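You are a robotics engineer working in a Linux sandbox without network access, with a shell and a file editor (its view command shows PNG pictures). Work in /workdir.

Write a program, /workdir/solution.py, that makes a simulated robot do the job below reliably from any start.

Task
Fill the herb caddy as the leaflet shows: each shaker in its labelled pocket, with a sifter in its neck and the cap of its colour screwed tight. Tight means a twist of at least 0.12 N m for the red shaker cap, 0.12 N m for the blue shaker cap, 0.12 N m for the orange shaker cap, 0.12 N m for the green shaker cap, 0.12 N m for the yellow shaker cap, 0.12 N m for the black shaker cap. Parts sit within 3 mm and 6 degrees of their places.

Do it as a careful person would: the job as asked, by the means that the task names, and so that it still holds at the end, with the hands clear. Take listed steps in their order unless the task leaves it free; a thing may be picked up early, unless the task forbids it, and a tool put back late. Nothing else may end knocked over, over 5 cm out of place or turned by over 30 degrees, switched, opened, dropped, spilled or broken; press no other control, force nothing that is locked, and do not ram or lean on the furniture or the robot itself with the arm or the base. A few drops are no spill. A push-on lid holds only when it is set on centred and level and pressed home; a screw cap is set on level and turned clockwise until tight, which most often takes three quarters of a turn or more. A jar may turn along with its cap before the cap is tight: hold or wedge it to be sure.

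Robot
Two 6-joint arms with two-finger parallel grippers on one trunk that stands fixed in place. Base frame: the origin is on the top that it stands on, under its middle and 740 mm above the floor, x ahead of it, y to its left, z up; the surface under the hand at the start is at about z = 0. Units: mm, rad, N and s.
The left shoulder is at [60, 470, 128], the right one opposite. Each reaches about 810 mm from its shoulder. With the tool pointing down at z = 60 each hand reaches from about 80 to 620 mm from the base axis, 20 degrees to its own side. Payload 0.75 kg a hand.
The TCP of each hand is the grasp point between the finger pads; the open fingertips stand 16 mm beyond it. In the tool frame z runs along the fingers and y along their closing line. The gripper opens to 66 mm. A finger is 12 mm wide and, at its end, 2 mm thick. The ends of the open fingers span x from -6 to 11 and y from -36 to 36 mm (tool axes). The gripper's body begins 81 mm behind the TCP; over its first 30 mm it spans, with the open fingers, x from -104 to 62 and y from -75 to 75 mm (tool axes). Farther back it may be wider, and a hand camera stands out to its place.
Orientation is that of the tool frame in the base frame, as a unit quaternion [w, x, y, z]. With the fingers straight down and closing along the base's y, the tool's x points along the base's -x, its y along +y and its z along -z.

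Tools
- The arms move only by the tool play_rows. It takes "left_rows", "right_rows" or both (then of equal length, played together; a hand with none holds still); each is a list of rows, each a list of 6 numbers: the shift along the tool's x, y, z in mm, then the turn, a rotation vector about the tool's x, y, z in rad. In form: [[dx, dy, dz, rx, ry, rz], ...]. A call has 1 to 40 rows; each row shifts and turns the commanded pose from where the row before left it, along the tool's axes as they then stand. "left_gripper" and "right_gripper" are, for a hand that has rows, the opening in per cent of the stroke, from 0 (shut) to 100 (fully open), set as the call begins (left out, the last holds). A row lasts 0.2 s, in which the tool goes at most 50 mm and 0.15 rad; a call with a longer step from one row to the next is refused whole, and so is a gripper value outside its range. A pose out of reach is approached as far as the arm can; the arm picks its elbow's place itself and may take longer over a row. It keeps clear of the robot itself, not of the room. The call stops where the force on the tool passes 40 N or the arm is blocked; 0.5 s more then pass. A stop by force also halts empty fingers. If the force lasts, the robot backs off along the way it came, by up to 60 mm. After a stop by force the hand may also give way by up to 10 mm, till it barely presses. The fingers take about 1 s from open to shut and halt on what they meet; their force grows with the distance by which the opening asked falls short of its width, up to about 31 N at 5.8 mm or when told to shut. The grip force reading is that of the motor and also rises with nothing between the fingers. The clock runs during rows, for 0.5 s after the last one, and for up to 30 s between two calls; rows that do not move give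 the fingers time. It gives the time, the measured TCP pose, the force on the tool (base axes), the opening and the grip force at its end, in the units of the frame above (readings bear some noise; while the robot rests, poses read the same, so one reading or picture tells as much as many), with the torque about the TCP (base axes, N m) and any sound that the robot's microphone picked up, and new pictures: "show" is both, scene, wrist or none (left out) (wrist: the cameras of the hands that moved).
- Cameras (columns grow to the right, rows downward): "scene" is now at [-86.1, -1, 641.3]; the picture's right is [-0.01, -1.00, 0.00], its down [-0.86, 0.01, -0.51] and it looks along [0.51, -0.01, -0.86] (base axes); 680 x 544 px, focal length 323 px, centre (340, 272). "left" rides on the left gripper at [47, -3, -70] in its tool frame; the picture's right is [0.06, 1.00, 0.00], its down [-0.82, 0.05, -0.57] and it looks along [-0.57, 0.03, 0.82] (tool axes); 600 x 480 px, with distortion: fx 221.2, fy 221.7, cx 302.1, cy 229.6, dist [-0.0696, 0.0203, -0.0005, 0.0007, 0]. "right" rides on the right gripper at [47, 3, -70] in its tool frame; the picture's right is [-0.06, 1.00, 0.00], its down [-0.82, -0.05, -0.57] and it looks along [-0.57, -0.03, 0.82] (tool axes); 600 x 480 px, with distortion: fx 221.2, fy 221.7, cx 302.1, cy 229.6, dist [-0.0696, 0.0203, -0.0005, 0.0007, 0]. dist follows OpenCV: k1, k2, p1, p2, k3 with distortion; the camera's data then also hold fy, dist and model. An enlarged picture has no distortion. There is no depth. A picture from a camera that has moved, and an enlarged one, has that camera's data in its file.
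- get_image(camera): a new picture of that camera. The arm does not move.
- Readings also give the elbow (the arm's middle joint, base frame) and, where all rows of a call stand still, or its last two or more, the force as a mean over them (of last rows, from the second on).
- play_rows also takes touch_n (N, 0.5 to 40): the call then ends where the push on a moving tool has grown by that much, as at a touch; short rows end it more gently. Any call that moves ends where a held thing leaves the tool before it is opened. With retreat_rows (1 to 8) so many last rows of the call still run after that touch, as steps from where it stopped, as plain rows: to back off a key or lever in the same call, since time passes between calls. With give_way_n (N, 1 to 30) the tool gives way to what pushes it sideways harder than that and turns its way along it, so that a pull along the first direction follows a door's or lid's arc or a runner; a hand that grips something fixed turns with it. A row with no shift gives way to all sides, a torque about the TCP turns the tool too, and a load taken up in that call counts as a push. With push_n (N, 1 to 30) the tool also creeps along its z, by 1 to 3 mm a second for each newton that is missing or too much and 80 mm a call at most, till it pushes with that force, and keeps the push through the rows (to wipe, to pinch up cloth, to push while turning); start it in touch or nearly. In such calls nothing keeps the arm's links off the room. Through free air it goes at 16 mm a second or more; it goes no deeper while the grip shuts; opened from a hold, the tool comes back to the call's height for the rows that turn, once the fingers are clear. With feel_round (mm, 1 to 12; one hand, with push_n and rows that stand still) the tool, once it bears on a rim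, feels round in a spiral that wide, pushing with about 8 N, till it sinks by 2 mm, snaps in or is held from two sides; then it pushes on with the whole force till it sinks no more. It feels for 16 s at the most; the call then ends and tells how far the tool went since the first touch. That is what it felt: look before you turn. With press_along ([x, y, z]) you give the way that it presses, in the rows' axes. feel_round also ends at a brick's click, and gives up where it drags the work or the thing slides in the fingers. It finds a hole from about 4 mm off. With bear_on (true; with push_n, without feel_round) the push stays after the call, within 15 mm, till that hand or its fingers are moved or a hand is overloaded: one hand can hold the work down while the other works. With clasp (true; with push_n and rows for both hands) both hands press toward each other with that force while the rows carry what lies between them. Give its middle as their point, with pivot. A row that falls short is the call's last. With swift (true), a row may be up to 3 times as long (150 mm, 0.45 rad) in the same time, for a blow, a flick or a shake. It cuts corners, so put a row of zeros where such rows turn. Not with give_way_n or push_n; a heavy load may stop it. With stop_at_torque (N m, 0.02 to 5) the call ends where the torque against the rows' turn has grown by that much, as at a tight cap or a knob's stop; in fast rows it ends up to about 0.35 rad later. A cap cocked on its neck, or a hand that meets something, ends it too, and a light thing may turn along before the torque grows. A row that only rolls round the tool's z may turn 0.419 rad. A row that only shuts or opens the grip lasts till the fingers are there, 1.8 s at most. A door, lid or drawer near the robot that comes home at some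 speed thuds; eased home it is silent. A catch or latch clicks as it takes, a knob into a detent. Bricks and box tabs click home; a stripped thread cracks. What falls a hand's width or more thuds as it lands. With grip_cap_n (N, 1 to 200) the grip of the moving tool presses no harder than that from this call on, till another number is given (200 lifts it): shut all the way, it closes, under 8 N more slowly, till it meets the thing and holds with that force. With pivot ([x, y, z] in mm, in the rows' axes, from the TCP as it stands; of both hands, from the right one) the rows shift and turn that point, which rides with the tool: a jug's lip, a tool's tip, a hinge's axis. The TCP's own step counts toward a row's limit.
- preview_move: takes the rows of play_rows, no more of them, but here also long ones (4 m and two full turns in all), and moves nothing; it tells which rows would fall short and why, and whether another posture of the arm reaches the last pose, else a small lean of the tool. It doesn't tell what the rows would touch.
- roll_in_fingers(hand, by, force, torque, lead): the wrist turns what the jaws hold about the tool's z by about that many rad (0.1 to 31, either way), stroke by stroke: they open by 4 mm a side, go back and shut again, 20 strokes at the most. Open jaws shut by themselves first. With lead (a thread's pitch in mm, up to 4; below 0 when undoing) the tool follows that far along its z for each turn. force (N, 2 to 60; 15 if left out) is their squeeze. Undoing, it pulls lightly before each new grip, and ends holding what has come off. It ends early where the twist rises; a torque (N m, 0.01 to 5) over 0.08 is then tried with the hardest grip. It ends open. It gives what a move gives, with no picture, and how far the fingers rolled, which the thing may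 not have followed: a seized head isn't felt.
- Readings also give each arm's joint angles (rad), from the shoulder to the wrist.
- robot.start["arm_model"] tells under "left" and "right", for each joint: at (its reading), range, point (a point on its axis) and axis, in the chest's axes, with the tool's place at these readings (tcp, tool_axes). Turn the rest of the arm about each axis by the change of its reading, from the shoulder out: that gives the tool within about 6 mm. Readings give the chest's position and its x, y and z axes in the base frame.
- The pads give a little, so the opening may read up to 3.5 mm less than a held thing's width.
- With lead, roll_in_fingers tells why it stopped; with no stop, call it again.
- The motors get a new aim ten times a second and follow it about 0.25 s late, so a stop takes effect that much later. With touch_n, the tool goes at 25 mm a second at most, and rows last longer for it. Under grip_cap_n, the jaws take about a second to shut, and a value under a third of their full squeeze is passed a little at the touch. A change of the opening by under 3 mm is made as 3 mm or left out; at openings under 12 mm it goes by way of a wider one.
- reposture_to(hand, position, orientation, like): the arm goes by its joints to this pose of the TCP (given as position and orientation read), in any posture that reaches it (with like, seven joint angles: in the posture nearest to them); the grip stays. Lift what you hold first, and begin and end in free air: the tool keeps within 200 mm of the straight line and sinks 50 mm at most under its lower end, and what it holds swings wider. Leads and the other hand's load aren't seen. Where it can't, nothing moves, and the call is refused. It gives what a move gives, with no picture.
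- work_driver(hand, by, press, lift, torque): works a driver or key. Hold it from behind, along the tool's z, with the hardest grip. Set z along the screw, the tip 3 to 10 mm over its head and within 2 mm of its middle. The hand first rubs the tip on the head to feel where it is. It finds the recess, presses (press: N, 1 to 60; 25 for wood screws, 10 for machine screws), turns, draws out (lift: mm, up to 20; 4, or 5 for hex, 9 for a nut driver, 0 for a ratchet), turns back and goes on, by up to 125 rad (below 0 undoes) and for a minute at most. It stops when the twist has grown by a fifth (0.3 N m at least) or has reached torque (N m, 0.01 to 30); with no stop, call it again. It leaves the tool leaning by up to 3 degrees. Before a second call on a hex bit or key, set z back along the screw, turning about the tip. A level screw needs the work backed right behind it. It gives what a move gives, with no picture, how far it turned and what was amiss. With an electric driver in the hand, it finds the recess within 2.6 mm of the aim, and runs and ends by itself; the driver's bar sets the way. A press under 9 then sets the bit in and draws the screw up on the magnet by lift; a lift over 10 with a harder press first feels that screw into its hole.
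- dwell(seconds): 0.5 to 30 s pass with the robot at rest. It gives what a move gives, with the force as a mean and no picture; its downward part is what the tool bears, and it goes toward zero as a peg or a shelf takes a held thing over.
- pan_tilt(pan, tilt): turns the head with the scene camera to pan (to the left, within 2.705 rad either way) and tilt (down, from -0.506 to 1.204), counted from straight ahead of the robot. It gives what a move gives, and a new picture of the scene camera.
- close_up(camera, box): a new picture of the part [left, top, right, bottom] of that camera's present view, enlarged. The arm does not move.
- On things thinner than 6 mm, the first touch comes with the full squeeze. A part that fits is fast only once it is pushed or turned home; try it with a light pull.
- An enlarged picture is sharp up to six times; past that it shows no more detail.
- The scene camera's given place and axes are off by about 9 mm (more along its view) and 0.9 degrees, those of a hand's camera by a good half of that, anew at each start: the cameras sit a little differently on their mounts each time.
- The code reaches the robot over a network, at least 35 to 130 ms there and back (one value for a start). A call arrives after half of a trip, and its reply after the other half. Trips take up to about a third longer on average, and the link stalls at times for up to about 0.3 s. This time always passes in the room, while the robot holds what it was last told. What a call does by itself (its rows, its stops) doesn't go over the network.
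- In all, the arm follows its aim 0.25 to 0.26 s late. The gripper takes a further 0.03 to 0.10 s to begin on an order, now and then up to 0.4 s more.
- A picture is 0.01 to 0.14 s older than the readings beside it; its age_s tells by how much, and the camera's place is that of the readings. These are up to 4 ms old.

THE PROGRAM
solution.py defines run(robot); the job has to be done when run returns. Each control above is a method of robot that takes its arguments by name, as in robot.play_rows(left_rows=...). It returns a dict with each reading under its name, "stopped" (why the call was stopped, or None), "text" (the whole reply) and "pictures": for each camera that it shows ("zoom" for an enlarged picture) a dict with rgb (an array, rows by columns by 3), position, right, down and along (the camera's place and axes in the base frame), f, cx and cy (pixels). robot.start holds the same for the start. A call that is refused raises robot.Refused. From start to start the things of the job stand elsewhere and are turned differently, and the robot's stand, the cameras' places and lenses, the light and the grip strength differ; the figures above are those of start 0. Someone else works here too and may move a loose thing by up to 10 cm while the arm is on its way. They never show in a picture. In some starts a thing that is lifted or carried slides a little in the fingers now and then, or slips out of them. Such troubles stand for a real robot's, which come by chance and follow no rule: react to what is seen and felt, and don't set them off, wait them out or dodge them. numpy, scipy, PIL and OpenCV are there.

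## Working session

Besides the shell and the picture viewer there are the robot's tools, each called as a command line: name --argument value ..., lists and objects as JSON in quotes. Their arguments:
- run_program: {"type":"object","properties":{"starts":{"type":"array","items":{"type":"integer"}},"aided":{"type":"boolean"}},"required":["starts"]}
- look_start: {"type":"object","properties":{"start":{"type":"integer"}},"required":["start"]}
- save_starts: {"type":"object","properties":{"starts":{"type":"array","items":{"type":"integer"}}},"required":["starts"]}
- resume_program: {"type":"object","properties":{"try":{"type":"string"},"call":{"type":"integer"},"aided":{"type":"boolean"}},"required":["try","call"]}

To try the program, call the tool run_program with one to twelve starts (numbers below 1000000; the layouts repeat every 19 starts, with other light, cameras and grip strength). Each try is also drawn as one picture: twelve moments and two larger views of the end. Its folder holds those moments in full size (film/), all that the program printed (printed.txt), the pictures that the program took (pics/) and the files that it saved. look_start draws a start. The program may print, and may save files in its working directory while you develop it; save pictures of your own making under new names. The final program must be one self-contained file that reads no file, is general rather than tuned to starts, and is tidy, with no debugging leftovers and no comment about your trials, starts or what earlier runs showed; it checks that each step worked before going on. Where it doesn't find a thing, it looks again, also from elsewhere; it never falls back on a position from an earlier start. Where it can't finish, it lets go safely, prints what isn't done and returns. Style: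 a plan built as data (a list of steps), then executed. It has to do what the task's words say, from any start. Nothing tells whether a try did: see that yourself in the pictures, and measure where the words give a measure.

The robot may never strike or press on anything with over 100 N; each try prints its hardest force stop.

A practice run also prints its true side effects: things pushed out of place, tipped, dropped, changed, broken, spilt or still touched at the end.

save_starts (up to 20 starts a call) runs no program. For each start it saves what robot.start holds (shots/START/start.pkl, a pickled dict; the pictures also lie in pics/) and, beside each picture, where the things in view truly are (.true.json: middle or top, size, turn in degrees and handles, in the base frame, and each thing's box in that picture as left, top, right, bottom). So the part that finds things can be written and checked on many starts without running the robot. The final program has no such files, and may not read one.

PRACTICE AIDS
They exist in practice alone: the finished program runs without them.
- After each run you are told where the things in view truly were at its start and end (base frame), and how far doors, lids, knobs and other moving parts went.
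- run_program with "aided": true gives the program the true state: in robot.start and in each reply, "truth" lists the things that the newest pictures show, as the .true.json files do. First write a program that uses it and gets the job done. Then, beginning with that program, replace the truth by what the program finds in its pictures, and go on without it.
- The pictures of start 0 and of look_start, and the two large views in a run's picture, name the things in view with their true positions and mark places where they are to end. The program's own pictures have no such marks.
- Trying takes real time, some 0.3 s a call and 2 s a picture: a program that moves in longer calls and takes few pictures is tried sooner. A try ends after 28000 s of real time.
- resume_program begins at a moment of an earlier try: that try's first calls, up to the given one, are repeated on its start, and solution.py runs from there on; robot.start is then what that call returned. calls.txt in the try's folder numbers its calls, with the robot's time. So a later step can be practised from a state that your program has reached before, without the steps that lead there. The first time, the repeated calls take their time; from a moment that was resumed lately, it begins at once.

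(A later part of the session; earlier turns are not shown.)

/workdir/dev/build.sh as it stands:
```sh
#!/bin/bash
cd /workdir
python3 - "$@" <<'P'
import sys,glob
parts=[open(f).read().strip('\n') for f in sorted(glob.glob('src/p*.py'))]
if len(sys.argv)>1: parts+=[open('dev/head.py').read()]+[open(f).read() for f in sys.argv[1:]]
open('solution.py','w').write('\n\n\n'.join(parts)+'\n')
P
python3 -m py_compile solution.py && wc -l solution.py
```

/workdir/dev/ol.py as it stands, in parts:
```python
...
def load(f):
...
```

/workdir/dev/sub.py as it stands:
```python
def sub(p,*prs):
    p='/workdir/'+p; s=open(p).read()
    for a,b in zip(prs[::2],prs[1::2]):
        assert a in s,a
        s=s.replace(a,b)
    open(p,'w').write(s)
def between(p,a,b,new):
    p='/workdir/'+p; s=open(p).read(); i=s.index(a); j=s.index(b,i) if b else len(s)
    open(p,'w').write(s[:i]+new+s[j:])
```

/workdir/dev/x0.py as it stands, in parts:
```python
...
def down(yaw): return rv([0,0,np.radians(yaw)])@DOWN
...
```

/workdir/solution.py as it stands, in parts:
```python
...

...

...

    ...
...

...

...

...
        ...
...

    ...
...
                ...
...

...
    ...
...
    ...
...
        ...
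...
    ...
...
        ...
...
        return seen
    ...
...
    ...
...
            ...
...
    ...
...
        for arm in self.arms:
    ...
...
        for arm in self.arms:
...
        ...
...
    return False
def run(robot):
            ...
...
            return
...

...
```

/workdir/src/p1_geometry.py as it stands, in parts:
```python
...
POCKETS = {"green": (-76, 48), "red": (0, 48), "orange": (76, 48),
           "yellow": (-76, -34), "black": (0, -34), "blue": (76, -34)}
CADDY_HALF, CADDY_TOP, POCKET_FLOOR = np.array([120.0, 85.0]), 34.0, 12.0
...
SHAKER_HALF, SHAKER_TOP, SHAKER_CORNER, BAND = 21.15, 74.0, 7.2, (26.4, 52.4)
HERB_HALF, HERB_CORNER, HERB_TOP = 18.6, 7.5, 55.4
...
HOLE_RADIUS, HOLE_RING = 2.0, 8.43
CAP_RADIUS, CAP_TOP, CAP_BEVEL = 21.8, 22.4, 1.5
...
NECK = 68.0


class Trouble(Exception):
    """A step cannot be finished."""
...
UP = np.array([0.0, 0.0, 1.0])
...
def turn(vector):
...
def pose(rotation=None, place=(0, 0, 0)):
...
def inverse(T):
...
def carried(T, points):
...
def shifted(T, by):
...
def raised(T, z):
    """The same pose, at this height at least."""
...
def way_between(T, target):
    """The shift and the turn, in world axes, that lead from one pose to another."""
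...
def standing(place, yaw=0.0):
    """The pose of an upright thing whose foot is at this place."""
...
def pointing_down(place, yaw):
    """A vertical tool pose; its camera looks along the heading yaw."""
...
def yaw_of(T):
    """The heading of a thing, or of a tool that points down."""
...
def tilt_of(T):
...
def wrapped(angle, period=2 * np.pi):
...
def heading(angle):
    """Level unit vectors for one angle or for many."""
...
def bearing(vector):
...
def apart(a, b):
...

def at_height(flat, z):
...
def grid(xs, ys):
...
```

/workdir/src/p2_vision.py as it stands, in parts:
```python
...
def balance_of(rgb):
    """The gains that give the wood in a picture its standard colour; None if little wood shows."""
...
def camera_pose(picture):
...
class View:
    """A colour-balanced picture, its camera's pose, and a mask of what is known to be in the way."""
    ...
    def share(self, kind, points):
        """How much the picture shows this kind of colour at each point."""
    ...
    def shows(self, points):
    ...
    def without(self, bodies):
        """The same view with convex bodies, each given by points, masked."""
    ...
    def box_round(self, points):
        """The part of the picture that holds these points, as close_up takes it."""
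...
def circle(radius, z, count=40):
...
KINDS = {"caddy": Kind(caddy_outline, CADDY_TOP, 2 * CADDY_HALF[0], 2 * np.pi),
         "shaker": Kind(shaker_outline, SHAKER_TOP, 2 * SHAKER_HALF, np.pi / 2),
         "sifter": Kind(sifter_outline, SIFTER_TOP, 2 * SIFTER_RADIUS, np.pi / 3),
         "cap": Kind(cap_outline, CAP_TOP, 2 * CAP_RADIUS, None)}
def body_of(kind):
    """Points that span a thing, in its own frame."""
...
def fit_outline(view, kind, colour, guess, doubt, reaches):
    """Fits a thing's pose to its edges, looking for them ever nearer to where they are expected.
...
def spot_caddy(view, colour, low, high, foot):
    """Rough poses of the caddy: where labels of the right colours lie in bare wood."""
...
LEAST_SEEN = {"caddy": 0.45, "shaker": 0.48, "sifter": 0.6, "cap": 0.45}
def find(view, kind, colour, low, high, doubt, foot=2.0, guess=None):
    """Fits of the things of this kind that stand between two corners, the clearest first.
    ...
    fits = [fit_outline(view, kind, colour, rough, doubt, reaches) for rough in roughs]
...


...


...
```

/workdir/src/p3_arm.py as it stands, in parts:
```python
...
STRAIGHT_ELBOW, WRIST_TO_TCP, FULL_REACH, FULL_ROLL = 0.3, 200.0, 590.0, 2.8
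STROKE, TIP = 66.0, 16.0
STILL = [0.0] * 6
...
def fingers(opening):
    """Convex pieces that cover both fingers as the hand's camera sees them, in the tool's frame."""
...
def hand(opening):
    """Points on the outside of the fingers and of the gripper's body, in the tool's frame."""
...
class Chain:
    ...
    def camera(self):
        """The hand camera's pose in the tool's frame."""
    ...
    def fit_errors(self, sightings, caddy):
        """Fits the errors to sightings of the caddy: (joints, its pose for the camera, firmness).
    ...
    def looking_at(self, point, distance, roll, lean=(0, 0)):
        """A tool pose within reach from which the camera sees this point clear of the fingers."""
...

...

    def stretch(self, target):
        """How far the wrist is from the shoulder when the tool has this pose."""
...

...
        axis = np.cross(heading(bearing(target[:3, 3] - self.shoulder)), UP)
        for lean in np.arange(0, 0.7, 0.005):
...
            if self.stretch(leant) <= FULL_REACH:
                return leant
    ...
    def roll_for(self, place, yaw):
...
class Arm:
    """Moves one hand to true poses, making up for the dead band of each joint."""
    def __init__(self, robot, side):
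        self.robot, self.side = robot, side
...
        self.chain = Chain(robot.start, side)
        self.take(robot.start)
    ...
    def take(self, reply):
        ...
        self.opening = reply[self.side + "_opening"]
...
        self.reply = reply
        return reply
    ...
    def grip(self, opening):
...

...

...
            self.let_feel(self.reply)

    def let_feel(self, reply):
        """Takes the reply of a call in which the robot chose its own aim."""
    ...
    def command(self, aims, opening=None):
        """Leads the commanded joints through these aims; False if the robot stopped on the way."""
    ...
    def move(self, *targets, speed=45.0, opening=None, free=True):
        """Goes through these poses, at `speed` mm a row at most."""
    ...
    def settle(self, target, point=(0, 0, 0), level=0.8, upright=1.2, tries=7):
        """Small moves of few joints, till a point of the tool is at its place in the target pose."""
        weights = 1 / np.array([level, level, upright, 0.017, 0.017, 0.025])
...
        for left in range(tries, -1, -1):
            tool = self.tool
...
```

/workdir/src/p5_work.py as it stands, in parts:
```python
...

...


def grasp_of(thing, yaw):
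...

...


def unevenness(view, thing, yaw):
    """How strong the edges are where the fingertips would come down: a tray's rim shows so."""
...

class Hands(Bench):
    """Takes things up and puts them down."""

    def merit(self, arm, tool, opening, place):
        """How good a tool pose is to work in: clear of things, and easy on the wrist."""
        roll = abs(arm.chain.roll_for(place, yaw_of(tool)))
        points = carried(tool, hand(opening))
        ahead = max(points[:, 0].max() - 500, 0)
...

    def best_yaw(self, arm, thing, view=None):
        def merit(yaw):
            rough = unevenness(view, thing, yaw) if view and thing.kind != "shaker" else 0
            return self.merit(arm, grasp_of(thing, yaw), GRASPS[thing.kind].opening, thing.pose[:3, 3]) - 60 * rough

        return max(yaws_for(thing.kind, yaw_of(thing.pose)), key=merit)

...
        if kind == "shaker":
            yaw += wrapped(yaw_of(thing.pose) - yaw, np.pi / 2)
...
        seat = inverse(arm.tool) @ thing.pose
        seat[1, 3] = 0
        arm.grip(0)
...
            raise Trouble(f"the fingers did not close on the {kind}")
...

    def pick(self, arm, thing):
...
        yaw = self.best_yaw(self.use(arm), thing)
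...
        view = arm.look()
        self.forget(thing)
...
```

View /workdir/pics/m.png

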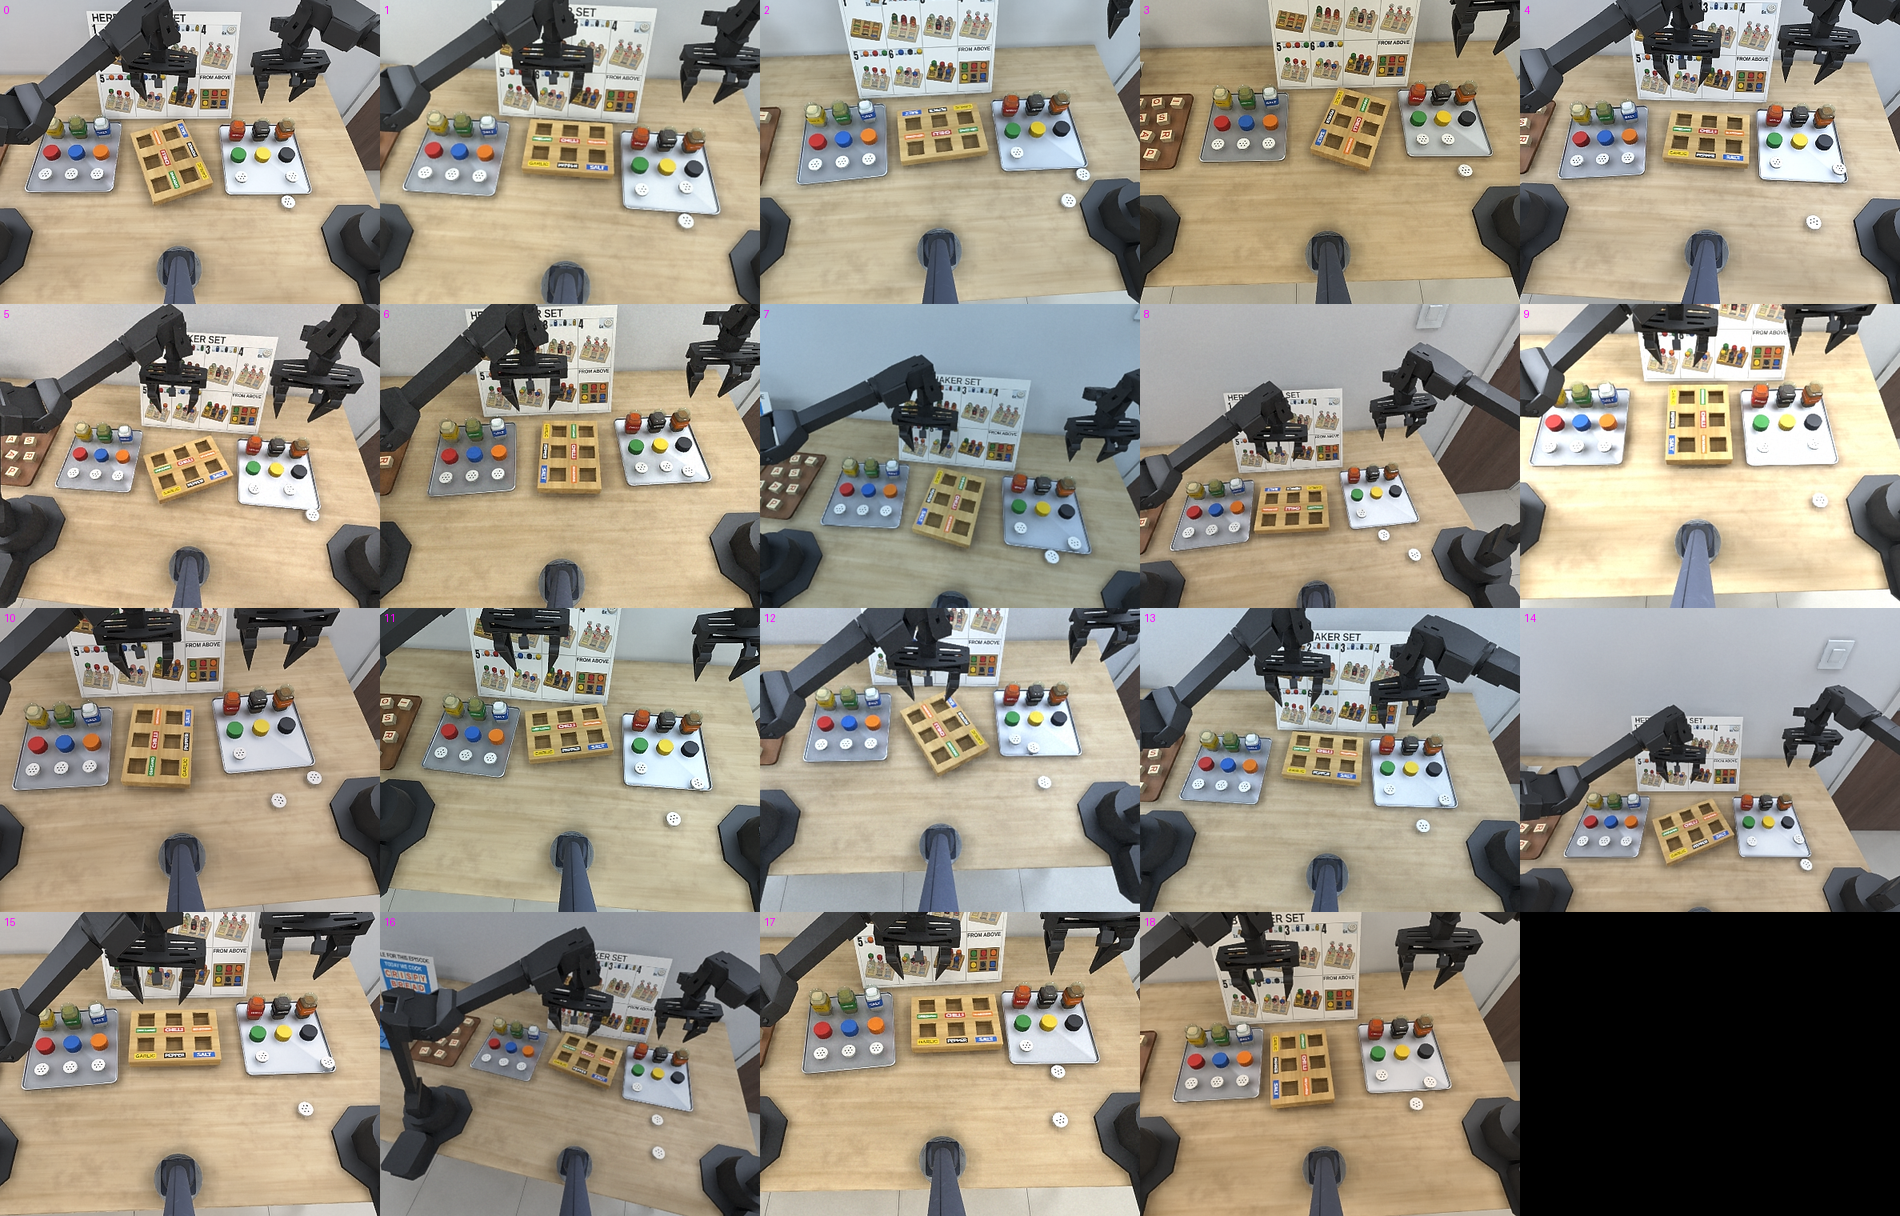

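```bash
cd /workdir; python3 - <<'E'
import sys; sys.path.insert(0,'dev')
from sub import *
sub('src/p1_geometry.py','''    """The level distance between two places."""
    return float(np.hypot(a[0] - b[0], a[1] - b[1]))''','''    """The level distance between places."""
    return np.linalg.norm(np.asarray(a)[..., :2] - np.asarray(b)[..., :2], axis=-1)''',
'SIFTER_RADIUS, SIFTER_TOP, SIFTER_PLUG = 18.0, 14.0, 6.0','SIFTER_RADIUS, SIFTER_TOP = 18.0, 14.0',
'TRAY_FLOOR = 4.0\n','''# How high a sifter's foot stands in its shaker; a cap meets the thread at the same height.
NECK = 68.0
''')
sub('src/p3_arm.py','''    def within_reach(self, target):
        """The pose itself, or with the tool leant outward as little as it takes to reach it."""
        axis = np.cross(heading(bearing(target[:3, 3] - self.shoulder)), UP)
        for lean in np.arange(0, 0.7, 0.005):
            leant = pose(turn(lean * axis) @ target[:3, :3], target[:3, 3])
''','''    def within_reach(self, target, point=(0, 0, 0)):
        """The pose itself, or leant outward about a point of the tool as little as it takes to reach it."""
        axis = np.cross(heading(bearing(target[:3, 3] - self.shoulder)), UP)
        for lean in np.arange(0, 0.7, 0.005):
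            rotation = turn(lean * axis) @ target[:3, :3]
            leant = pose(rotation, carried(target, point) - rotation @ point)
''',
'''        self.moment = np.array(reply[self.side + "_moment"])
''','''        self.twist = float(self.tool[:3, 2] @ reply[self.side + "_moment"])
''',
'''    def let_feel(self''','''    def relax(self):
        """Stops pressing on whatever the tool touches."""
        self.command([self.joints + self.lag])

    def roll(self, angle, step, **options):
        """Rolls the tool clockwise, by at most `step` a row."""
        count = int(np.ceil(abs(angle) / step))
        self.aim = self.aim + np.r_[np.zeros(5), angle]
        if self.rows([[0, 0, 0, 0, 0, angle / count]] * count + [STILL], **options)["stopped"]:
            self.let_feel(self.reply)

    def let_feel(self''',
'''        weights = 1 / np.array([level, level, upright, 0.017, 0.017, 0.025])
''','''        weights = 1 / np.array([level, level, upright, 0.017, 0.017, 0.025])
        target = self.chain.within_reach(target, point)
''')
E
cat > src/p4_bench.py <<'E'
# ------------------------------------------------------------------ what stands where

Thing = namedtuple("Thing", "kind colour pose")
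Post = namedtuple("Post", "place radius top")

ZONES = [((60, -250), (560, 250)), ((60, 90), (560, 530)), ((60, -530), (560, -90))]
PARKING, SAFE_HEIGHT = np.array([300.0, 400.0, 220.0]), 132.0
# The views that calibrate an arm: distance, roll, lean outward and sideways.
CALIBRATION_VIEWS = [(190, 0, (0, 0)), (230, -0.9, (0, 0.25)), (200, -1.8, (0, 0)), (240, -2.6, (0.2, -0.2)),
                     (180, -0.3, (-0.2, -0.25)), (240, 0.8, (0.35, 0)), (190, 1.6, (0, 0.15)), (230, 2.6, (0, 0))]
# Where the left hand looks for what the head does not find; the right one does so on its own side.
LOOKOUTS = [(200, 90), (400, 90), (450, 280), (250, 280), (400, 460)]
# How far a pose may be from what is expected: a shift and a turn.
UNCALIBRATED = (30, 30, 15, 0.1, 0.1, 0.2)
FROM_AFAR = (8, 8, 2.5, 0.006, 0.006, 0.2)
STANDING = (8, 8, 1.0, 0.004, 0.004, 0.2)
LYING = (8, 8, 3.0, 0.05, 0.05, 0.2)
NEAR_BY = (3, 3, 0.7, 0.002, 0.002, 0.02)
IN_POCKET = (0.8, 0.8, 0.4, 0.004, 0.004, 0.04)
IN_HAND = (3, 3, 3, 0.02, 0.02, 0.1)


def bodies_of(things):
    return [carried(thing.pose, body_of(thing.kind)) for thing in things]


def on_table(T):
    return standing(at_height(T[:3, 3], 0), yaw_of(T))


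class Bench:
    """The arms, and what is known of the things on the table."""

    def __init__(self, robot):
        self.robot = robot
        self.arms = [Arm(robot, side) for side in ("right", "left")]
        self.levelling = None
        self.overview = None
        self.caddy = None
        self.loose = []
        self.seated = {}

    # -- looking from the head

    def park(self, arm):
        place = PARKING * arm.mirror
        if np.linalg.norm(arm.tool[:3, 3] - place) > 25:
            arm.travel(pointing_down(place, bearing(place - arm.chain.shoulder)), 180)

    def use(self, arm):
        """Gets the other arm out of this one's way."""
        for other in self.arms:
            if other is not arm:
                self.park(other)
        return arm

    def scene(self, zone=None):
        """A picture of the scene camera, or a close-up of a zone of the table."""
        if zone is None:
            picture = self.robot.get_image(camera="scene")["pictures"]["scene"]
        else:
            box = self.overview.box_round(at_height(grid(*zip(*zone)), 20))
            picture = self.robot.close_up(camera="scene", box=box)["pictures"]["zoom"]
        gains = balance_of(picture["rgb"])
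        levelling = np.eye(4) if self.levelling is None else self.levelling
        return View(picture, levelling @ camera_pose(picture), np.ones(3) if gains is None else gains)

    def survey(self):
        """Finds the caddy and all loose things anew, with both arms out of the way."""
        for arm in sorted(self.arms, key=lambda arm: abs(arm.tool[1, 3])):
            self.park(arm)
        self.overview = self.scene()
        views = [self.scene(ZONES[0])]
        if not self.seated:
            self.sight_caddy(views[0])
        views += [self.scene(zone) for zone in ZONES[1:]]
        wanted = [("sifter", None)] + [(kind, colour) for kind in ("shaker", "cap") for colour in POCKETS
                                       if (kind, colour) not in self.seated]
        self.loose = []
        for kind, colour in wanted:
            fits = [fit for view, zone in zip(views, ZONES) for fit in find(view, kind, colour, *zone, FROM_AFAR)]
            for fit in sorted(fits, key=clarity, reverse=True):
                self.note(Thing(kind, colour, fit.pose))

    def note(self, thing):
        """Adds a thing to the loose ones, unless it is known already or is one in the caddy."""
        place = thing.pose[:3, 3]
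        known = any(apart(place, other.pose[:3, 3]) < 25 or thing.colour and thing[:2] == other[:2]
                    for other in self.loose)
        if not known and self.caddy_gap(place) > 0:
            self.loose.append(thing)

    def forget(self, thing):
        self.loose = [other for other in self.loose if other is not thing]

    def sight_caddy(self, view):
        """Finds the empty caddy; the first time, its level top sets the scene camera straight."""
        first = self.levelling is None
        fits = find(view, "caddy", None, *ZONES[0], (30, 30, 12, 0.02, 0.02, 0.2) if first else STANDING, 0.0)
        if not fits:
            raise Trouble("the caddy is not to be seen")
        seen = fits[0].pose
        if first:
            eye = view.camera[:3, 3]
            rotation = turn(yaw_of(seen) * UP) @ seen[:3, :3].T
            levelling = pose(rotation, eye - rotation @ eye)
            self.levelling = shifted(levelling, -(levelling @ seen)[2, 3] * UP)
            seen = self.levelling @ seen
            for each in (view, self.overview):
                each.camera = self.levelling @ each.camera
        self.caddy = on_table(seen)

    # -- looking from the hand

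    def calibrate(self, side):
        """Learns the errors of an arm's readings from the caddy's labels, seen from several sides."""
        arm = self.use(next(arm for arm in self.arms if arm.side == side))
        sightings, chain = [], arm.chain
        for view in CALIBRATION_VIEWS:
            arm.travel(chain.looking_at(self.caddy[:3, 3] + CADDY_TOP * UP, *view), SAFE_HEIGHT)
            view = arm.look()
            fit = find_near(view, "caddy", None, self.caddy, 50, UNCALIBRATED)
            if fit is not None:
                sightings.append((arm.joints, inverse(view.camera) @ fit.pose, fit.firmness))
            if fit is None or chain.fit_errors(sightings, self.caddy) > 6:
                chain.errors = np.zeros_like(chain.errors)
                raise Trouble(f"the {arm.side} hand does not see the caddy where it was")

    def search(self, kind, colour):
        """Looks over the table with each hand's camera for a thing that the head does not find."""
        for arm in self.arms:
            for lookout in LOOKOUTS:
                place = at_height(lookout, 0) * arm.mirror
                self.use(arm).travel(arm.chain.looking_at(place, 270, 0), SAFE_HEIGHT)
                view = self.towards(arm, arm.look(), place, self.things_in_caddy())
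                for fit in find(view, kind, colour, place[:2] - 130, place[:2] + 130, LYING):
                    self.note(Thing(kind, colour, fit.pose))
                if any(thing[:2] == (kind, colour) for thing in self.loose):
                    return

    def towards(self, arm, view, place, things=None):
        """The view, masked where a held thing, or a thing nearer than this place, is in the way."""
        eye = view.camera[:3, 3]
        if things is None:
            things = [thing for thing in self.loose + self.things_in_caddy()
                      if 25 < apart(thing.pose[:3, 3], place) and apart(thing.pose[:3, 3], eye) < apart(place, eye)]
        held = [arm.held._replace(pose=arm.tool @ arm.held.pose)] if arm.held else []
        return view.without(bodies_of(things + held))

    def sight(self, arm, thing, within, doubt, view=None):
        """A thing as the hand's camera finds it near its known place; with no view, in a close-up."""
        view = view or arm.look(carried(thing.pose, 1.4 * body_of(thing.kind)))
        fit = find_near(self.towards(arm, view, thing.pose[:3, 3]), *thing, within, doubt)
        if fit is None:
            raise Trouble(f"the {thing.kind} is not where it was")
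        return thing._replace(pose=fit.pose)

    def fit_caddy(self, arm, view, guess, doubt):
        """The caddy's pose as the hand sees it between the things in it, or None."""
        view = self.towards(arm, view, guess[:3, 3], self.loose + self.things_in_caddy(guess))
        fit = fit_outline(view, "caddy", None, guess, doubt, (6, 4, 3, 2, 1.2, 0.8))
        return fit.pose if fit.seen >= LEAST_SEEN["caddy"] and fit.count >= 30 else None

    def check_caddy(self, arm):
        """Corrects the caddy's pose to what this hand sees; if it has gone, seeks it from higher up."""
        seen = self.fit_caddy(arm, arm.look(), on_table(self.caddy), NEAR_BY)
        if seen is None:
            self.seek_caddy(arm)
            raise Trouble("the caddy was not where it had been")
        self.caddy = seen

    def seek_caddy(self, arm):
        place = self.caddy[:3, 3]
        for roll in (0, 1.5, -1.5):
            arm.travel(arm.chain.looking_at(place, 310, roll), 180)
            view = arm.look()
            for rough in spot_caddy(view, None, place[:2] - 120, place[:2] + 120, 0.0):
                seen = self.fit_caddy(arm, view, rough, STANDING)
                if seen is not None:
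                    self.caddy = seen
                    return

    def check_held(self, arm):
        """Measures how the held thing sits in the fingers."""
        kind, colour, seat = arm.held
        view = arm.look(carried(arm.tool @ seat, 1.25 * body_of(kind)))
        fit = find_near(view, kind, colour, arm.tool @ seat, 8, IN_HAND)
        if fit is None:
            raise Trouble(f"the {kind} is not seen in the fingers")
        arm.held = Thing(kind, colour, inverse(arm.tool) @ fit.pose)

    # -- room

    def things_in_caddy(self, caddy=None):
        caddy = self.caddy if caddy is None else caddy
        return [Thing(kind, colour, caddy @ seat) for (kind, colour), seat in self.seated.items()]

    def pocket(self, colour):
        return self.caddy @ standing((*POCKETS[colour], POCKET_FLOOR))

    def caddy_gap(self, points):
        """How far points are from the caddy, seen from above; below zero within it."""
        beyond = np.abs(carried(inverse(self.caddy), points)[..., :2]) - CADDY_HALF
        return np.linalg.norm(np.maximum(beyond, 0), axis=-1) + np.minimum(beyond.max(-1), 0)

    def posts(self):
        """Upright cylinders round all that stands on the table, the robot's mast and feet included."""
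        posts = [Post((0, 0), 35, 700), Post((0, 0), 62, 20)]
        for arm in self.arms:
            posts += [Post(arm.chain.shoulder, 80, 180), Post(arm.chain.shoulder, 112, 22)]
        for kind, _, T in self.loose + self.things_in_caddy():
            posts.append(Post(T[:3, 3], KINDS[kind].width / 2 + 3 * (kind == "shaker"), T[2, 3] + KINDS[kind].top))
        return posts

    def clearance(self, points, but):
        """The least gap between these points and all things except the ones at one place."""
        gaps = [np.maximum(self.caddy_gap(points), points[:, 2] - CADDY_TOP)]
        gaps += [np.maximum(apart(points, post.place) - post.radius, points[:, 2] - post.top)
                 for post in self.posts() if apart(post.place, but) > 15]
        return float(np.min(gaps))

    def bare(self, points):
        """Whether the last survey showed bare table at each of these points."""
        return self.overview.share("wood", at_height(points, 0)) > 0.4
E
python3 - <<'E'
import sys; sys.path.insert(0,'dev')
from sub import *
sub('src/p3_arm.py','''        self.robot, self.side = robot, side
''','''        self.robot, self.side = robot, side
        self.mirror = np.array([1, 1 if side == "left" else -1, 1])
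''')
sub('src/p2_vision.py','''    return sorted((fit for fit in fits if fit.seen >= LEAST_SEEN[kind] and fit.count >= 20),
                  key=lambda fit: -fit.seen * np.sqrt(fit.count))
''','''    return sorted((fit for fit in fits if fit.seen >= LEAST_SEEN[kind] and fit.count >= 20), key=clarity, reverse=True)


def clarity(fit):
    return fit.seen * np.sqrt(fit.count)
''')
between('src/p5_work.py','class Hands(Bench)',None,'''class Hands(Bench):
    """Takes things up and puts them down."""

    def merit(self, arm, tool, opening, place):
        """How good a tool pose is to work in: clear of things, and easy on the wrist."""
        roll = abs(arm.chain.roll_for(place, yaw_of(tool)))
        points = carried(tool, hand(opening))
        ahead = max(points[:, 0].max() - 500, 0)
        return min(self.clearance(points, place), 12) - roll - 100 * (roll > FULL_ROLL) - 0.1 * ahead

    def best_yaw(self, arm, thing, view=None):
        def merit(yaw):
            rough = unevenness(view, thing, yaw) if view and thing.kind != "shaker" else 0
            return self.merit(arm, grasp_of(thing, yaw), GRASPS[thing.kind].opening, thing.pose[:3, 3]) - 60 * rough

        return max(yaws_for(thing.kind, yaw_of(thing.pose)), key=merit)

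    def close_on(self, arm, thing, yaw):
        """Takes a last close look at a thing from just above it, goes down and shuts the fingers."""
        kind, grasp = thing.kind, GRASPS[thing.kind]
        over = TIP + KINDS[kind].top + 8 - grasp.height
        arm.travel(shifted(grasp_of(thing, yaw), over * UP), SAFE_HEIGHT, grasp.opening)
        thing = self.sight(arm, thing, 8, grasp.doubt)
        if kind == "shaker":
            yaw += wrapped(yaw_of(thing.pose) - yaw, np.pi / 2)
        arm.move(grasp_of(thing, yaw), speed=12)
        arm.settle(grasp_of(thing, yaw), level=1.5, upright=0.8 if kind == "sifter" else 1.5)
        seat = inverse(arm.tool) @ thing.pose
        seat[1, 3] = 0
        arm.grip(0)
        if not fingers_on(arm, kind):
            raise Trouble(f"the fingers did not close on the {kind}")
        return thing._replace(pose=seat)

    def pick(self, arm, thing):
        grasp = GRASPS[thing.kind]
        yaw = self.best_yaw(self.use(arm), thing)
        arm.travel(raised(grasp_of(thing, yaw), SAFE_HEIGHT), SAFE_HEIGHT, grasp.opening)
        view = arm.look()
        self.forget(thing)
        thing = self.sight(arm, thing, 20, grasp.doubt, view)
        arm.held = self.close_on(arm, thing, self.best_yaw(arm, thing, view))
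        arm.move(shifted(arm.tool, 15 * UP), speed=12)

    def holding(self, arm, place, yaw, above=0.0):
        """The tool pose, of about this heading, in which the held thing stands at a pose or above it."""
        twist = yaw - yaw_of(place @ inverse(arm.held.pose))
        if arm.held.kind == "shaker":
            twist -= wrapped(twist, np.pi / 2)
        tool = place @ standing(above * UP, twist) @ inverse(arm.held.pose)
        return arm.chain.within_reach(tool, arm.held.pose[:3, 3])

    def carry(self, arm, place, outward=None):
        """Brings the held thing high over a pose, its camera looking `outward` if it can; gives the heading."""
        def merit(yaw):
            facing_out = 0 if outward is None else 3 * np.cos(yaw - bearing(outward))
            return self.merit(arm, self.holding(arm, place, yaw), arm.opening + 10, place[:3, 3]) + facing_out

        yaw = max(yaws_for(arm.held.kind, yaw_of(place)), key=merit)
        over = self.holding(arm, place, yaw, SAFE_HEIGHT - TIP - place[2, 3])
        arm.travel(over, over[2, 3])
        return yaw

    def let_go(self, arm):
        """Opens the fingers and draws them straight up."""
        arm.held = None
        arm.relax()
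        arm.grip(min(arm.opening + 13, STROKE))
        arm.move(raised(arm.tool, SAFE_HEIGHT), speed=25, free=False)

    def free_place(self, arms):
        """A roomy place on the bare table that these arms reach."""
        places = at_height(grid(np.arange(90, 420, 5), np.arange(-400, 401, 5)).reshape(-1, 2), 0)
        reach = np.max([arm.chain.radius(places) for arm in arms], 0)
        room = [self.caddy_gap(places) - 55, np.full(len(places), 20)]
        room += [apart(places, post.place) - post.radius - (115 if post.top > 120 else 55) for post in self.posts()]
        fit = self.bare(places[:, None] + circle(32, 0, 8)[0]).all(1) & (reach < PICKING_REACH)
        score = np.where(fit, np.min(room, 0) - 0.05 * np.abs(reach - 400), -np.inf)
        if score.max() < -45:
            raise Trouble("there is no free place on the table")
        return places[score.argmax()]

    def set_down(self, arm, arms):
        """Stands the held thing on the table, where these arms can take it."""
        place = standing(self.free_place(arms))
        yaw = self.carry(self.use(arm), place)
        arm.move(self.holding(arm, place, yaw, 22), speed=30)
        self.check_held(arm)
        arm.move(self.holding(arm, place, yaw, 4), speed=8)
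        arm.move(self.holding(arm, place, yaw, -3), speed=3, free=False)
        thing = arm.held._replace(pose=on_table(arm.tool @ arm.held.pose))
        self.loose.append(thing)
        self.let_go(arm)
        return thing
''')
sub('src/p5_work.py','''# How a thing is taken: the TCP's height over its foot, its axis along the tool's x, and the open gap.
Grasp = namedtuple("Grasp", "height ahead opening")
GRASPS = {"shaker": Grasp(58.0, 3.0, 60.0), "sifter": Grasp(23.5, 3.0, 47.0), "cap": Grasp(21.0, 0.0, 56.0)}
''','''# How a thing is taken: the TCP's height over its foot, its axis along the tool's x, the open gap,
# and how it may stand.
Grasp = namedtuple("Grasp", "height ahead opening doubt")
GRASPS = {"shaker": Grasp(58.0, 3.0, 60.0, STANDING), "sifter": Grasp(23.5, 3.0, 47.0, LYING),
          "cap": Grasp(21.0, 0.0, 56.0, STANDING)}
PICKING_REACH = 566.0
''','''def unevenness(''','''def fingers_on(arm, kind):
    """Whether the shut fingers stand as far apart as such a thing is wide."""
    return abs(arm.opening + 1.5 - KINDS[kind].width) < 4


def unevenness(''')
sub('src/p3_arm.py','''    def stretch(self''','''    def radius(self, places):
        return apart(places, self.shoulder + self.errors[8:11])

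    def stretch(self''')
E
cat > src/p6_job.py <<'E'
# ------------------------------------------------------------------ the job

# Each part's way in: how far above its place it meets the rim, and how far past its place it is pressed.
Entry = namedtuple("Entry", "rim press")
ENTRIES = {"shaker": Entry(CADDY_TOP - POCKET_FLOOR, 3.0), "sifter": Entry(SHAKER_TOP - NECK, 4.0),
           "cap": Entry(SIFTER_TOP, 4.0)}
EASY_REACH, WORKING_REACH, LONGEST_SLIDE = 549.0, 557.0, 42.0
WRIST_STOP, TIGHT = 2.88, 0.27


class Job(Hands):
    """The steps of the plan; each can be called again after a trouble."""

    def __init__(self, robot):
        super().__init__(robot)
        self.slid = np.zeros(3)
        self.turned = {}
        self.tight = set()

    def reach_to(self, places):
        """How far the nearer arm has to reach to each place."""
        return np.min([arm.chain.radius(places) for arm in self.arms], 0)

    def nearer_arm(self, place):
        return min(self.arms, key=lambda arm: arm.chain.radius(place))

    # -- the caddy

    def best_slide(self):
        """The shift over bare table that brings the caddy's open pockets within easy reach."""
        pockets = np.array([self.pocket(colour)[:3, 3] for colour in POCKETS if colour not in self.tight])
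        ring = grid(*[np.linspace(-half - 7, half + 7, 25) for half in CADDY_HALF])
        ring = carried(self.caddy, at_height(np.vstack([ring[0], ring[-1], ring[:, 0], ring[:, -1]]), 0))
        eye = self.overview.camera[:3, 3]

        def cost(shift):
            swept = np.vstack([ring + shift, ring + shift / 2])
            swept = swept[np.minimum(self.caddy_gap(swept), self.caddy_gap(swept + (eye - swept) * CADDY_TOP / eye[2])) > 4]
            blocked = shift.any() and not self.bare(swept).all()
            return 10 * max(self.reach_to(pockets + shift).max() - EASY_REACH, 0) + np.linalg.norm(shift) + 1e4 * blocked

        shifts = at_height(grid(np.arange(-42, 1, 3), np.arange(-42, 43, 3)).reshape(-1, 2), 0)
        return min((shift for shift in shifts if np.linalg.norm(self.slid + shift) <= LONGEST_SLIDE), key=cost)

    def draw_caddy_near(self):
        """Slides the caddy a little, if a pocket is beyond both arms' reach, by a wall or a shaker in it."""
        if all(self.reach_to(self.pocket(colour)[:3, 3]) < WORKING_REACH for colour in POCKETS if colour not in self.tight):
            return
        shift = self.best_slide()
        if np.linalg.norm(shift) < 5:
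            return
        if ("shaker", "red") in self.seated:
            handle = standing((*POCKETS["red"], POCKET_FLOOR + GRASPS["shaker"].height))
        else:
            handle = standing((*np.mean([POCKETS["red"], POCKETS["black"]], 0), CADDY_TOP - 13 + TIP))
        arm = self.use(self.nearer_arm(carried(self.caddy, handle[:3, 3])))
        own = min((0, np.pi), key=lambda own: abs(arm.chain.roll_for(self.caddy[:3, 3], yaw_of(self.caddy) + own)))
        handle = handle @ pointing_down(3 * heading(own), own)
        for height in (SAFE_HEIGHT + 20, handle[2, 3] + 30):
            arm.travel(raised(self.caddy @ handle, height), SAFE_HEIGHT, 56)
            self.check_caddy(arm)
        arm.move(self.caddy @ handle, speed=12)
        arm.grip(0)
        if not 33 < arm.opening < 46:
            raise Trouble("the fingers did not close on the caddy")
        before, tool = self.caddy, arm.tool
        arm.move(shifted(tool, shift), speed=5, free=False)
        self.caddy = shifted(before, at_height(arm.tool[:3, 3] - tool[:3, 3], 0))
        self.slid += at_height(self.caddy[:3, 3] - before[:3, 3], 0)
        self.let_go(arm)
        self.check_caddy(arm)

    # -- bringing a part

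    def locate(self, kind, colour):
        """The loose things that can serve as this part; looks again, then from the hands, if there is none."""
        colour = None if kind == "sifter" else colour
        for look in (list, self.survey, lambda: self.search(kind, colour)):
            look()
            things = [thing for thing in self.loose if thing[:2] == (kind, colour)]
            if things:
                return things
        raise Trouble(f"no {kind} is to be found")

    def fetch(self, kind, colour):
        """Takes a part into a hand that reaches its pocket, by way of the table if it lies too far off."""
        self.draw_caddy_near()
        pocket = self.pocket(colour)[:3, 3]
        able = [arm for arm in self.arms if arm.chain.radius(pocket) < WORKING_REACH] or [self.nearer_arm(pocket)]
        holder = next((arm for arm in self.arms if arm.held), None)
        if holder is None:
            things = self.locate(kind, colour)

            def near(arm, thing):
                place = thing.pose[:3, 3]
                return arm.chain.radius(place) < PICKING_REACH or arm is self.nearer_arm(place)

            def supply(arm):
                return sum(near(arm, thing) for thing in things)

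            arm = max(able, key=supply)
            thing = min(things, key=lambda thing: (not near(arm, thing), apart(thing.pose[:3, 3], pocket)))
            holder = arm if near(arm, thing) else self.nearer_arm(thing.pose[:3, 3])
            self.pick(holder, thing)
        if holder in able:
            return self.use(holder)
        self.pick(able[0], self.set_down(holder, self.arms))
        return able[0]

    # -- putting it in

    def place_of(self, kind, colour):
        if kind == "shaker":
            return self.pocket(colour)
        return standing(carried(self.caddy @ self.seated["shaker", colour], NECK * UP))

    def check_shaker(self, arm, colour):
        """Measures where a shaker stands in its pocket, if enough of it shows."""
        shaker = self.caddy @ self.seated["shaker", colour]
        view = self.towards(arm, arm.look(carried(shaker, 1.2 * body_of("shaker"))), shaker[:3, 3])
        fit = find_near(view, "shaker", colour, shaker, 2, IN_POCKET)
        if fit is not None:
            seat = inverse(self.caddy) @ fit.pose
            self.seated["shaker", colour] = standing(at_height(seat[:3, 3], POCKET_FLOOR), yaw_of(seat))

    def insert(self, arm, colour):
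        """Lowers the held part into its place, and keeps hold of it."""
        kind = arm.held.kind
        place = self.place_of(kind, colour)
        yaw = self.carry(arm, place, place[:3, 3] - self.caddy[:3, 3])
        self.check_caddy(arm)
        if kind == "shaker":
            arm.move(self.holding(arm, self.pocket(colour), yaw, ENTRIES[kind].rim + 18), speed=25)
            self.check_caddy(arm)
        else:
            self.check_shaker(arm, colour)
        self.check_held(arm)
        place = self.place_of(kind, colour)
        if kind == "cap":
            yaw = self.wound_up(arm, place)
            arm.move(self.holding(arm, place, yaw, ENTRIES[kind].rim + 18))
        if not self.lower(arm, place, yaw):
            raise Trouble(f"the {kind} does not go in")
        self.seated[kind, colour] = inverse(self.caddy) @ standing(place[:3, 3], yaw_of(arm.tool @ arm.held.pose))

    def lower(self, arm, place, yaw):
        """Centres the held part over the rim and lets it in, feeling round if it catches; True if it is home."""
        entry = ENTRIES[arm.held.kind]

        def height():
            return (arm.tool @ arm.held.pose)[2, 3] - place[2, 3]

        hover = self.holding(arm, place, yaw, entry.rim + 4)
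        arm.move(hover, speed=10)
        arm.settle(hover, arm.held.pose[:3, 3], level=0.6)
        arm.move(self.holding(arm, place, yaw, entry.rim - 8), speed=4, free=False)
        if height() > entry.rim - 3.5:
            arm.let_feel(arm.rows([STILL] * 3, push_n=10, feel_round=4))
        else:
            arm.move(self.holding(arm, place, yaw, -entry.press), speed=6, free=False)
        if height() < 3.5 and arm.held.kind != "shaker":
            self.check_held(arm)
        return height() < 3.5

    def confirm(self, arm, kind, colour):
        """Looks whether a part that has been let go sits in its place, and notes how."""
        self.check_caddy(arm)
        place = self.caddy @ self.seated[kind, colour]
        seen = self.sight(arm, Thing(kind, colour, place), 3, STANDING if kind == "shaker" else LYING).pose
        if apart(seen[:3, 3], place[:3, 3]) > 4 or seen[2, 3] > place[2, 3] + 3.5:
            raise Trouble(f"the {kind} does not sit in its place")
        return seen

    def put_in(self, kind, colour):
        if (kind, colour) not in self.seated:
            arm = self.fetch(kind, colour)
            self.insert(arm, colour)
            self.let_go(arm)
        else:
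            arm = self.hover_over(colour)
        self.confirm(arm, kind, colour)

    def hover_over(self, colour):
        pocket = self.pocket(colour)[:3, 3]
        arm = self.use(self.nearer_arm(pocket))
        roll = np.clip(arm.chain.roll_for(pocket, bearing(pocket - self.caddy[:3, 3])), -FULL_ROLL, FULL_ROLL)
        yaw = bearing(pocket - arm.chain.shoulder) + roll
        arm.travel(pointing_down(at_height(pocket, SAFE_HEIGHT), yaw), SAFE_HEIGHT, STROKE)
        return arm

    # -- screwing a cap

    def wound_up(self, arm, place):
        """The heading from which the wrist can turn farthest clockwise."""
        return bearing(place[:3, 3] - arm.chain.shoulder) + FULL_ROLL

    def twist(self, arm, colour):
        """Turns a gripped cap until it is tight or the wrist can go no farther."""
        while arm.twist < TIGHT and arm.joints[5] < WRIST_STOP - 0.02:
            if not fingers_on(arm, "cap"):
                raise Trouble("the cap has slipped from the fingers")
            start, turned = arm.joints[5], self.turned.get(colour, 0)
            if arm.twist > 0.11:
                arm.roll(0.02, 0.02)
            elif turned < 2.5:
                arm.roll(min(3.0, WRIST_STOP - start), 0.2, stop_at_torque=0.1)
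            else:
                arm.roll(min(2.3, WRIST_STOP - start), 0.06, stop_at_torque=0.1)
            self.turned[colour] = turned + arm.joints[5] - start
        if arm.twist >= TIGHT:
            self.tight.add(colour)
            arm.roll(-0.07, 0.04)

    def screw_on(self, colour):
        if ("cap", colour) not in self.seated:
            arm = self.fetch("cap", colour)
            self.insert(arm, colour)
            arm.held = None
            self.twist(arm, colour)
            self.let_go(arm)
        else:
            arm = self.hover_over(colour)
        while True:
            cap = Thing("cap", colour, self.confirm(arm, "cap", colour))
            if colour in self.tight:
                return
            if self.turned.get(colour, 0) > 22:
                raise Trouble("the cap does not get tight")
            self.close_on(arm, cap._replace(pose=standing(cap.pose[:3, 3])), self.wound_up(arm, cap.pose))
            self.twist(arm, colour)
            self.let_go(arm)

    # -- troubles and the end

    def recover(self):
        """Frees the hands of all but a thing that is still held, and looks at everything anew."""
        for arm in self.arms:
            if arm.held and fingers_on(arm, arm.held.kind):
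                arm.move(raised(arm.tool, SAFE_HEIGHT - TIP + arm.held.pose[2, 3]), speed=20, free=False)
            else:
                self.let_go(arm)
        self.survey()

    def finish(self):
        """Leaves both hands empty and clear of the work."""
        for arm in self.arms:
            if arm.held:
                self.set_down(arm, [arm])
            self.park(arm)


ORDER = ("orange", "red", "green", "blue", "black", "yellow")
Step = namedtuple("Step", "words action arguments")
PLAN = ([Step("find the caddy and its parts", Job.survey, ())]
        + [Step(f"calibrate the {side} arm", Job.calibrate, (side,)) for side in ("right", "left")]
        + [Step(f"stand the {colour} shaker in its pocket", Job.put_in, ("shaker", colour)) for colour in ORDER]
        + [Step(f"put a sifter in the {colour} shaker", Job.put_in, ("sifter", colour)) for colour in ORDER]
        + [Step(f"screw the {colour} cap tight", Job.screw_on, (colour,)) for colour in ORDER]
        + [Step("clear the hands", Job.finish, ())])
ATTEMPTS = 5


def carry_out(job, step):
    """Tries a step, again after each trouble; True once it has worked."""
    for attempt in range(ATTEMPTS):
        try:
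            if attempt:
                job.recover()
            step.action(job, *step.arguments)
            return True
        except (Trouble, job.robot.Refused) as trouble:
            print(f"{step.words}: {trouble}")
    return False


def run(robot):
    job = Job(robot)
    for number, step in enumerate(PLAN):
        if not carry_out(job, step):
            carry_out(job, PLAN[-1])
            print("Not done: " + "; ".join(step.words for step in PLAN[number:-1]))
            return
    print("The caddy is filled.")
E
cat > dev/head.py <<'E'
# ---- dev only
import sys, pickle, time as _time
np.set_printoptions(precision=1, suppress=True, linewidth=200)
class Rec:
    def __init__(s, robot):
        s._r=robot; s.start=robot.start; s.Refused=robot.Refused; s.n=0; s.truth=robot.start.get('truth'); s.t=0; s.log=open('moves.txt','w',buffering=1); s.last={}
    def __getattr__(s,name):
        f=getattr(s._r,name)
        def g(**k):
            r=f(**k); s.n+=1
            if r.get('truth'):
                s.truth=r['truth']
            s.t=r.get('time',s.t)
            side=k.get('hand') or ('left' if 'left_rows' in k else 'right' if 'right_rows' in k else None)
            if side:
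                rows=k.get(side+'_rows',[]); o={a:b for a,b in k.items() if not a.endswith('_rows') and a not in('hand','position','orientation','like')}
                snd=[(a,b) for a,b in r.items() if 'sound' in a or 'heard' in a]
                print(s.n,s.t,name[:4],side,len(rows),o,r[side+'_position'],'q7',r[side+'_joint angles'][6],'F',r[side+'_wrist_force'],'Mz',r[side+'_moment'][2],'op',r[side+'_opening'],r[side+'_grasp_force'],r['stopped'] or '',snd or '',file=s.log)
                if r['stopped'] and 'stop_at_torque' not in k or snd: print('    !!',s.n,r['stopped'],snd)
            return r
        return g
def tr(robot,name): return [t for t in (robot.truth or []) if name in t['name']]
def deg(a): return np.round(np.degrees(a),2)
def ps(T): return '%s y%.1f t%.1f'%(T[:3,3],np.degrees(yaw_of(T)),np.degrees(tilt_of(T)))
def err(a,T): return np.round(way_between(T,a.tool)*[1,1,1,57.3,57.3,57.3],1)
def dump_state(b,name,step=None):
    robot=ROBOT
    d={k:v for k,v in b.__dict__.items() if k not in('robot','arms','loose','overview')}
    d=dict(own=d,step=step,call=robot.n+robot.base,start={k:v for k,v in robot.start0.items() if k!='truth'},loose=[tuple(t) for t in b.loose],overview=b.overview and {**b.overview.__dict__,'maps':{},'image':b.overview.image.astype('f2')},
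           arms=[dict(errors=a.chain.errors,aim=a.aim,lag=a.lag,lost=a.lost,held=a.held and tuple(a.held),gains=a.gains,joints=a.joints,opening=a.opening) for a in b.arms])
    pickle.dump(d,open(name+'.pkl','wb'))
def load_state(robot,path):
    d=pickle.load(open(path,'rb')); robot.start=robot.start0=d['start']; b=Job(robot); robot.base=d.get('call',0)
    b.__dict__.update(d.get('own') or {k:d[k] for k in('levelling','caddy','seated')}); b.loose=[Thing(*t) for t in d['loose']]
    b.overview=View.__new__(View); b.overview.__dict__.update(d['overview']); b.overview.image=b.overview.image.astype('f4')
    for a,x in zip(b.arms,d['arms']):
        a.chain.errors=x.pop('errors'); h=x.pop('held'); a.__dict__.update(x); a.held=h and Thing(*h)
    return b,d.get('step')
def _save_fit(view,kind,colour,guess,within,doubt,f):
    pickle.dump(dict(kind=kind,colour=colour,guess=guess,within=within,doubt=doubt,fit=f and tuple(f),view={**view.__dict__,'maps':{},'image':view.image.clip(0,255).astype('u1'),'clear':view.clear.astype('u1')}),open('fit_%04d_%s.pkl'%(ROBOT.n,kind),'wb'))
def _wrap():
    global find_near
    inner=find_near
    def find_near(view,kind,colour,guess,within,doubt):
        f=inner(view,kind,colour,guess,within,doubt)
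        if kind!='caddy' or f is None:
            print('      see',kind,colour,'w%d'%within,'NONE' if f is None else '%s s%.2f n%d'%(way_between(guess,f.pose)*[1,1,1,57.3,57.3,57.3],f.seen,f.count),'#%d'%ROBOT.n)
            if f is None or f.seen<.62 or np.linalg.norm(way_between(guess,f.pose)[:3])>(3 if within<10 else 12): _save_fit(view,kind,colour,guess,within,doubt,f)
        return f
    def trace_(cls,name,after=None):
        fn=getattr(cls,name)
        def w(self,*a,**k):
            n=ROBOT.n; old=copy.copy(self.__dict__); r=fn(self,*a,**k)
            print('   ',name,after(self,old,r,*a) if after else '','#%d-%d'%(n,ROBOT.n)); return r
        setattr(cls,name,w)
    trace_(Bench,'check_caddy',lambda s,o,r,a:way_between(o['caddy'],s.caddy)[[0,1,2,5]]*[1,1,1,57.3])
    trace_(Bench,'seek_caddy',lambda s,o,r,a:ps(s.caddy))
    trace_(Bench,'check_held',lambda s,o,r,a:ps(a.held.pose))
    trace_(Bench,'search')
    trace_(Hands,'pick',lambda s,o,r,a,t:(a.side,t.kind,t.colour,ps(t.pose),a.opening))
    trace_(Hands,'set_down',lambda s,o,r,*a:ps(r.pose))
    trace_(Job,'best_slide',lambda s,o,r:(r,s.reach_to(np.array([s.pocket(c)[:3,3] for c in POCKETS])).max(),s.reach_to(np.array([s.pocket(c)[:3,3]+r for c in POCKETS])).max()))
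    trace_(Job,'lower',lambda s,o,r,a,p,y:(r,'FELT' if a.lost else '',str(way_between(p,a.tool@a.held.pose)[:5]*[1,1,1,57,57]),'r%.0f'%a.chain.radius(p[:3,3])))
    trace_(Job,'twist',lambda s,o,r,a,c:('TIGHT' if c in s.tight else 'loose','%.2f'%s.turned.get(c,0)))
    trace_(Job,'confirm',lambda s,o,r,a,k,c:ps(inverse(s.pocket(c))@r))
_wrap()
def begin(robot):
    global ROBOT
    ROBOT=Rec(robot); ROBOT.start0=ROBOT.start; ROBOT.base=0; sys.stdout=open('out.txt','w',buffering=1); return ROBOT
def go(job,first=0,last=99):
    t0=_time.time()
    for i,step in list(enumerate(PLAN))[first:last]:
        print('STEP',i,step.words,'call',ROBOT.n+ROBOT.base,'t',ROBOT.t,'real %.0f'%(_time.time()-t0))
        if i: dump_state(job,'state_%02d'%i,i)
        if not carry_out(job,step):
            print('FAILED',step.words); carry_out(job,PLAN[-1]); return
        if i==0: print('  caddy',ps(job.caddy),'loose',len(job.loose))
    dump_state(job,'state_end',i+1); print('DONE call',ROBOT.n+ROBOT.base,'t',ROBOT.t,'real %.0f'%(_time.time()-t0))
E
cat > dev/full.py <<'E'
def run(robot):
    go(Job(begin(robot)))
E
cat > dev/e8.py <<'E'
def run(robot):
    robot=begin(robot); b,_=load_state(robot,'/workdir/runs/014_start3/sifters.pkl'); b.survey()
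    global TIGHT
    b.screw_on('black')
    TIGHT=0.8; b.tight=set(); b.screw_on('black')
E
dev/build.sh dev/e8.py
```

```text
1617 solution.py
```

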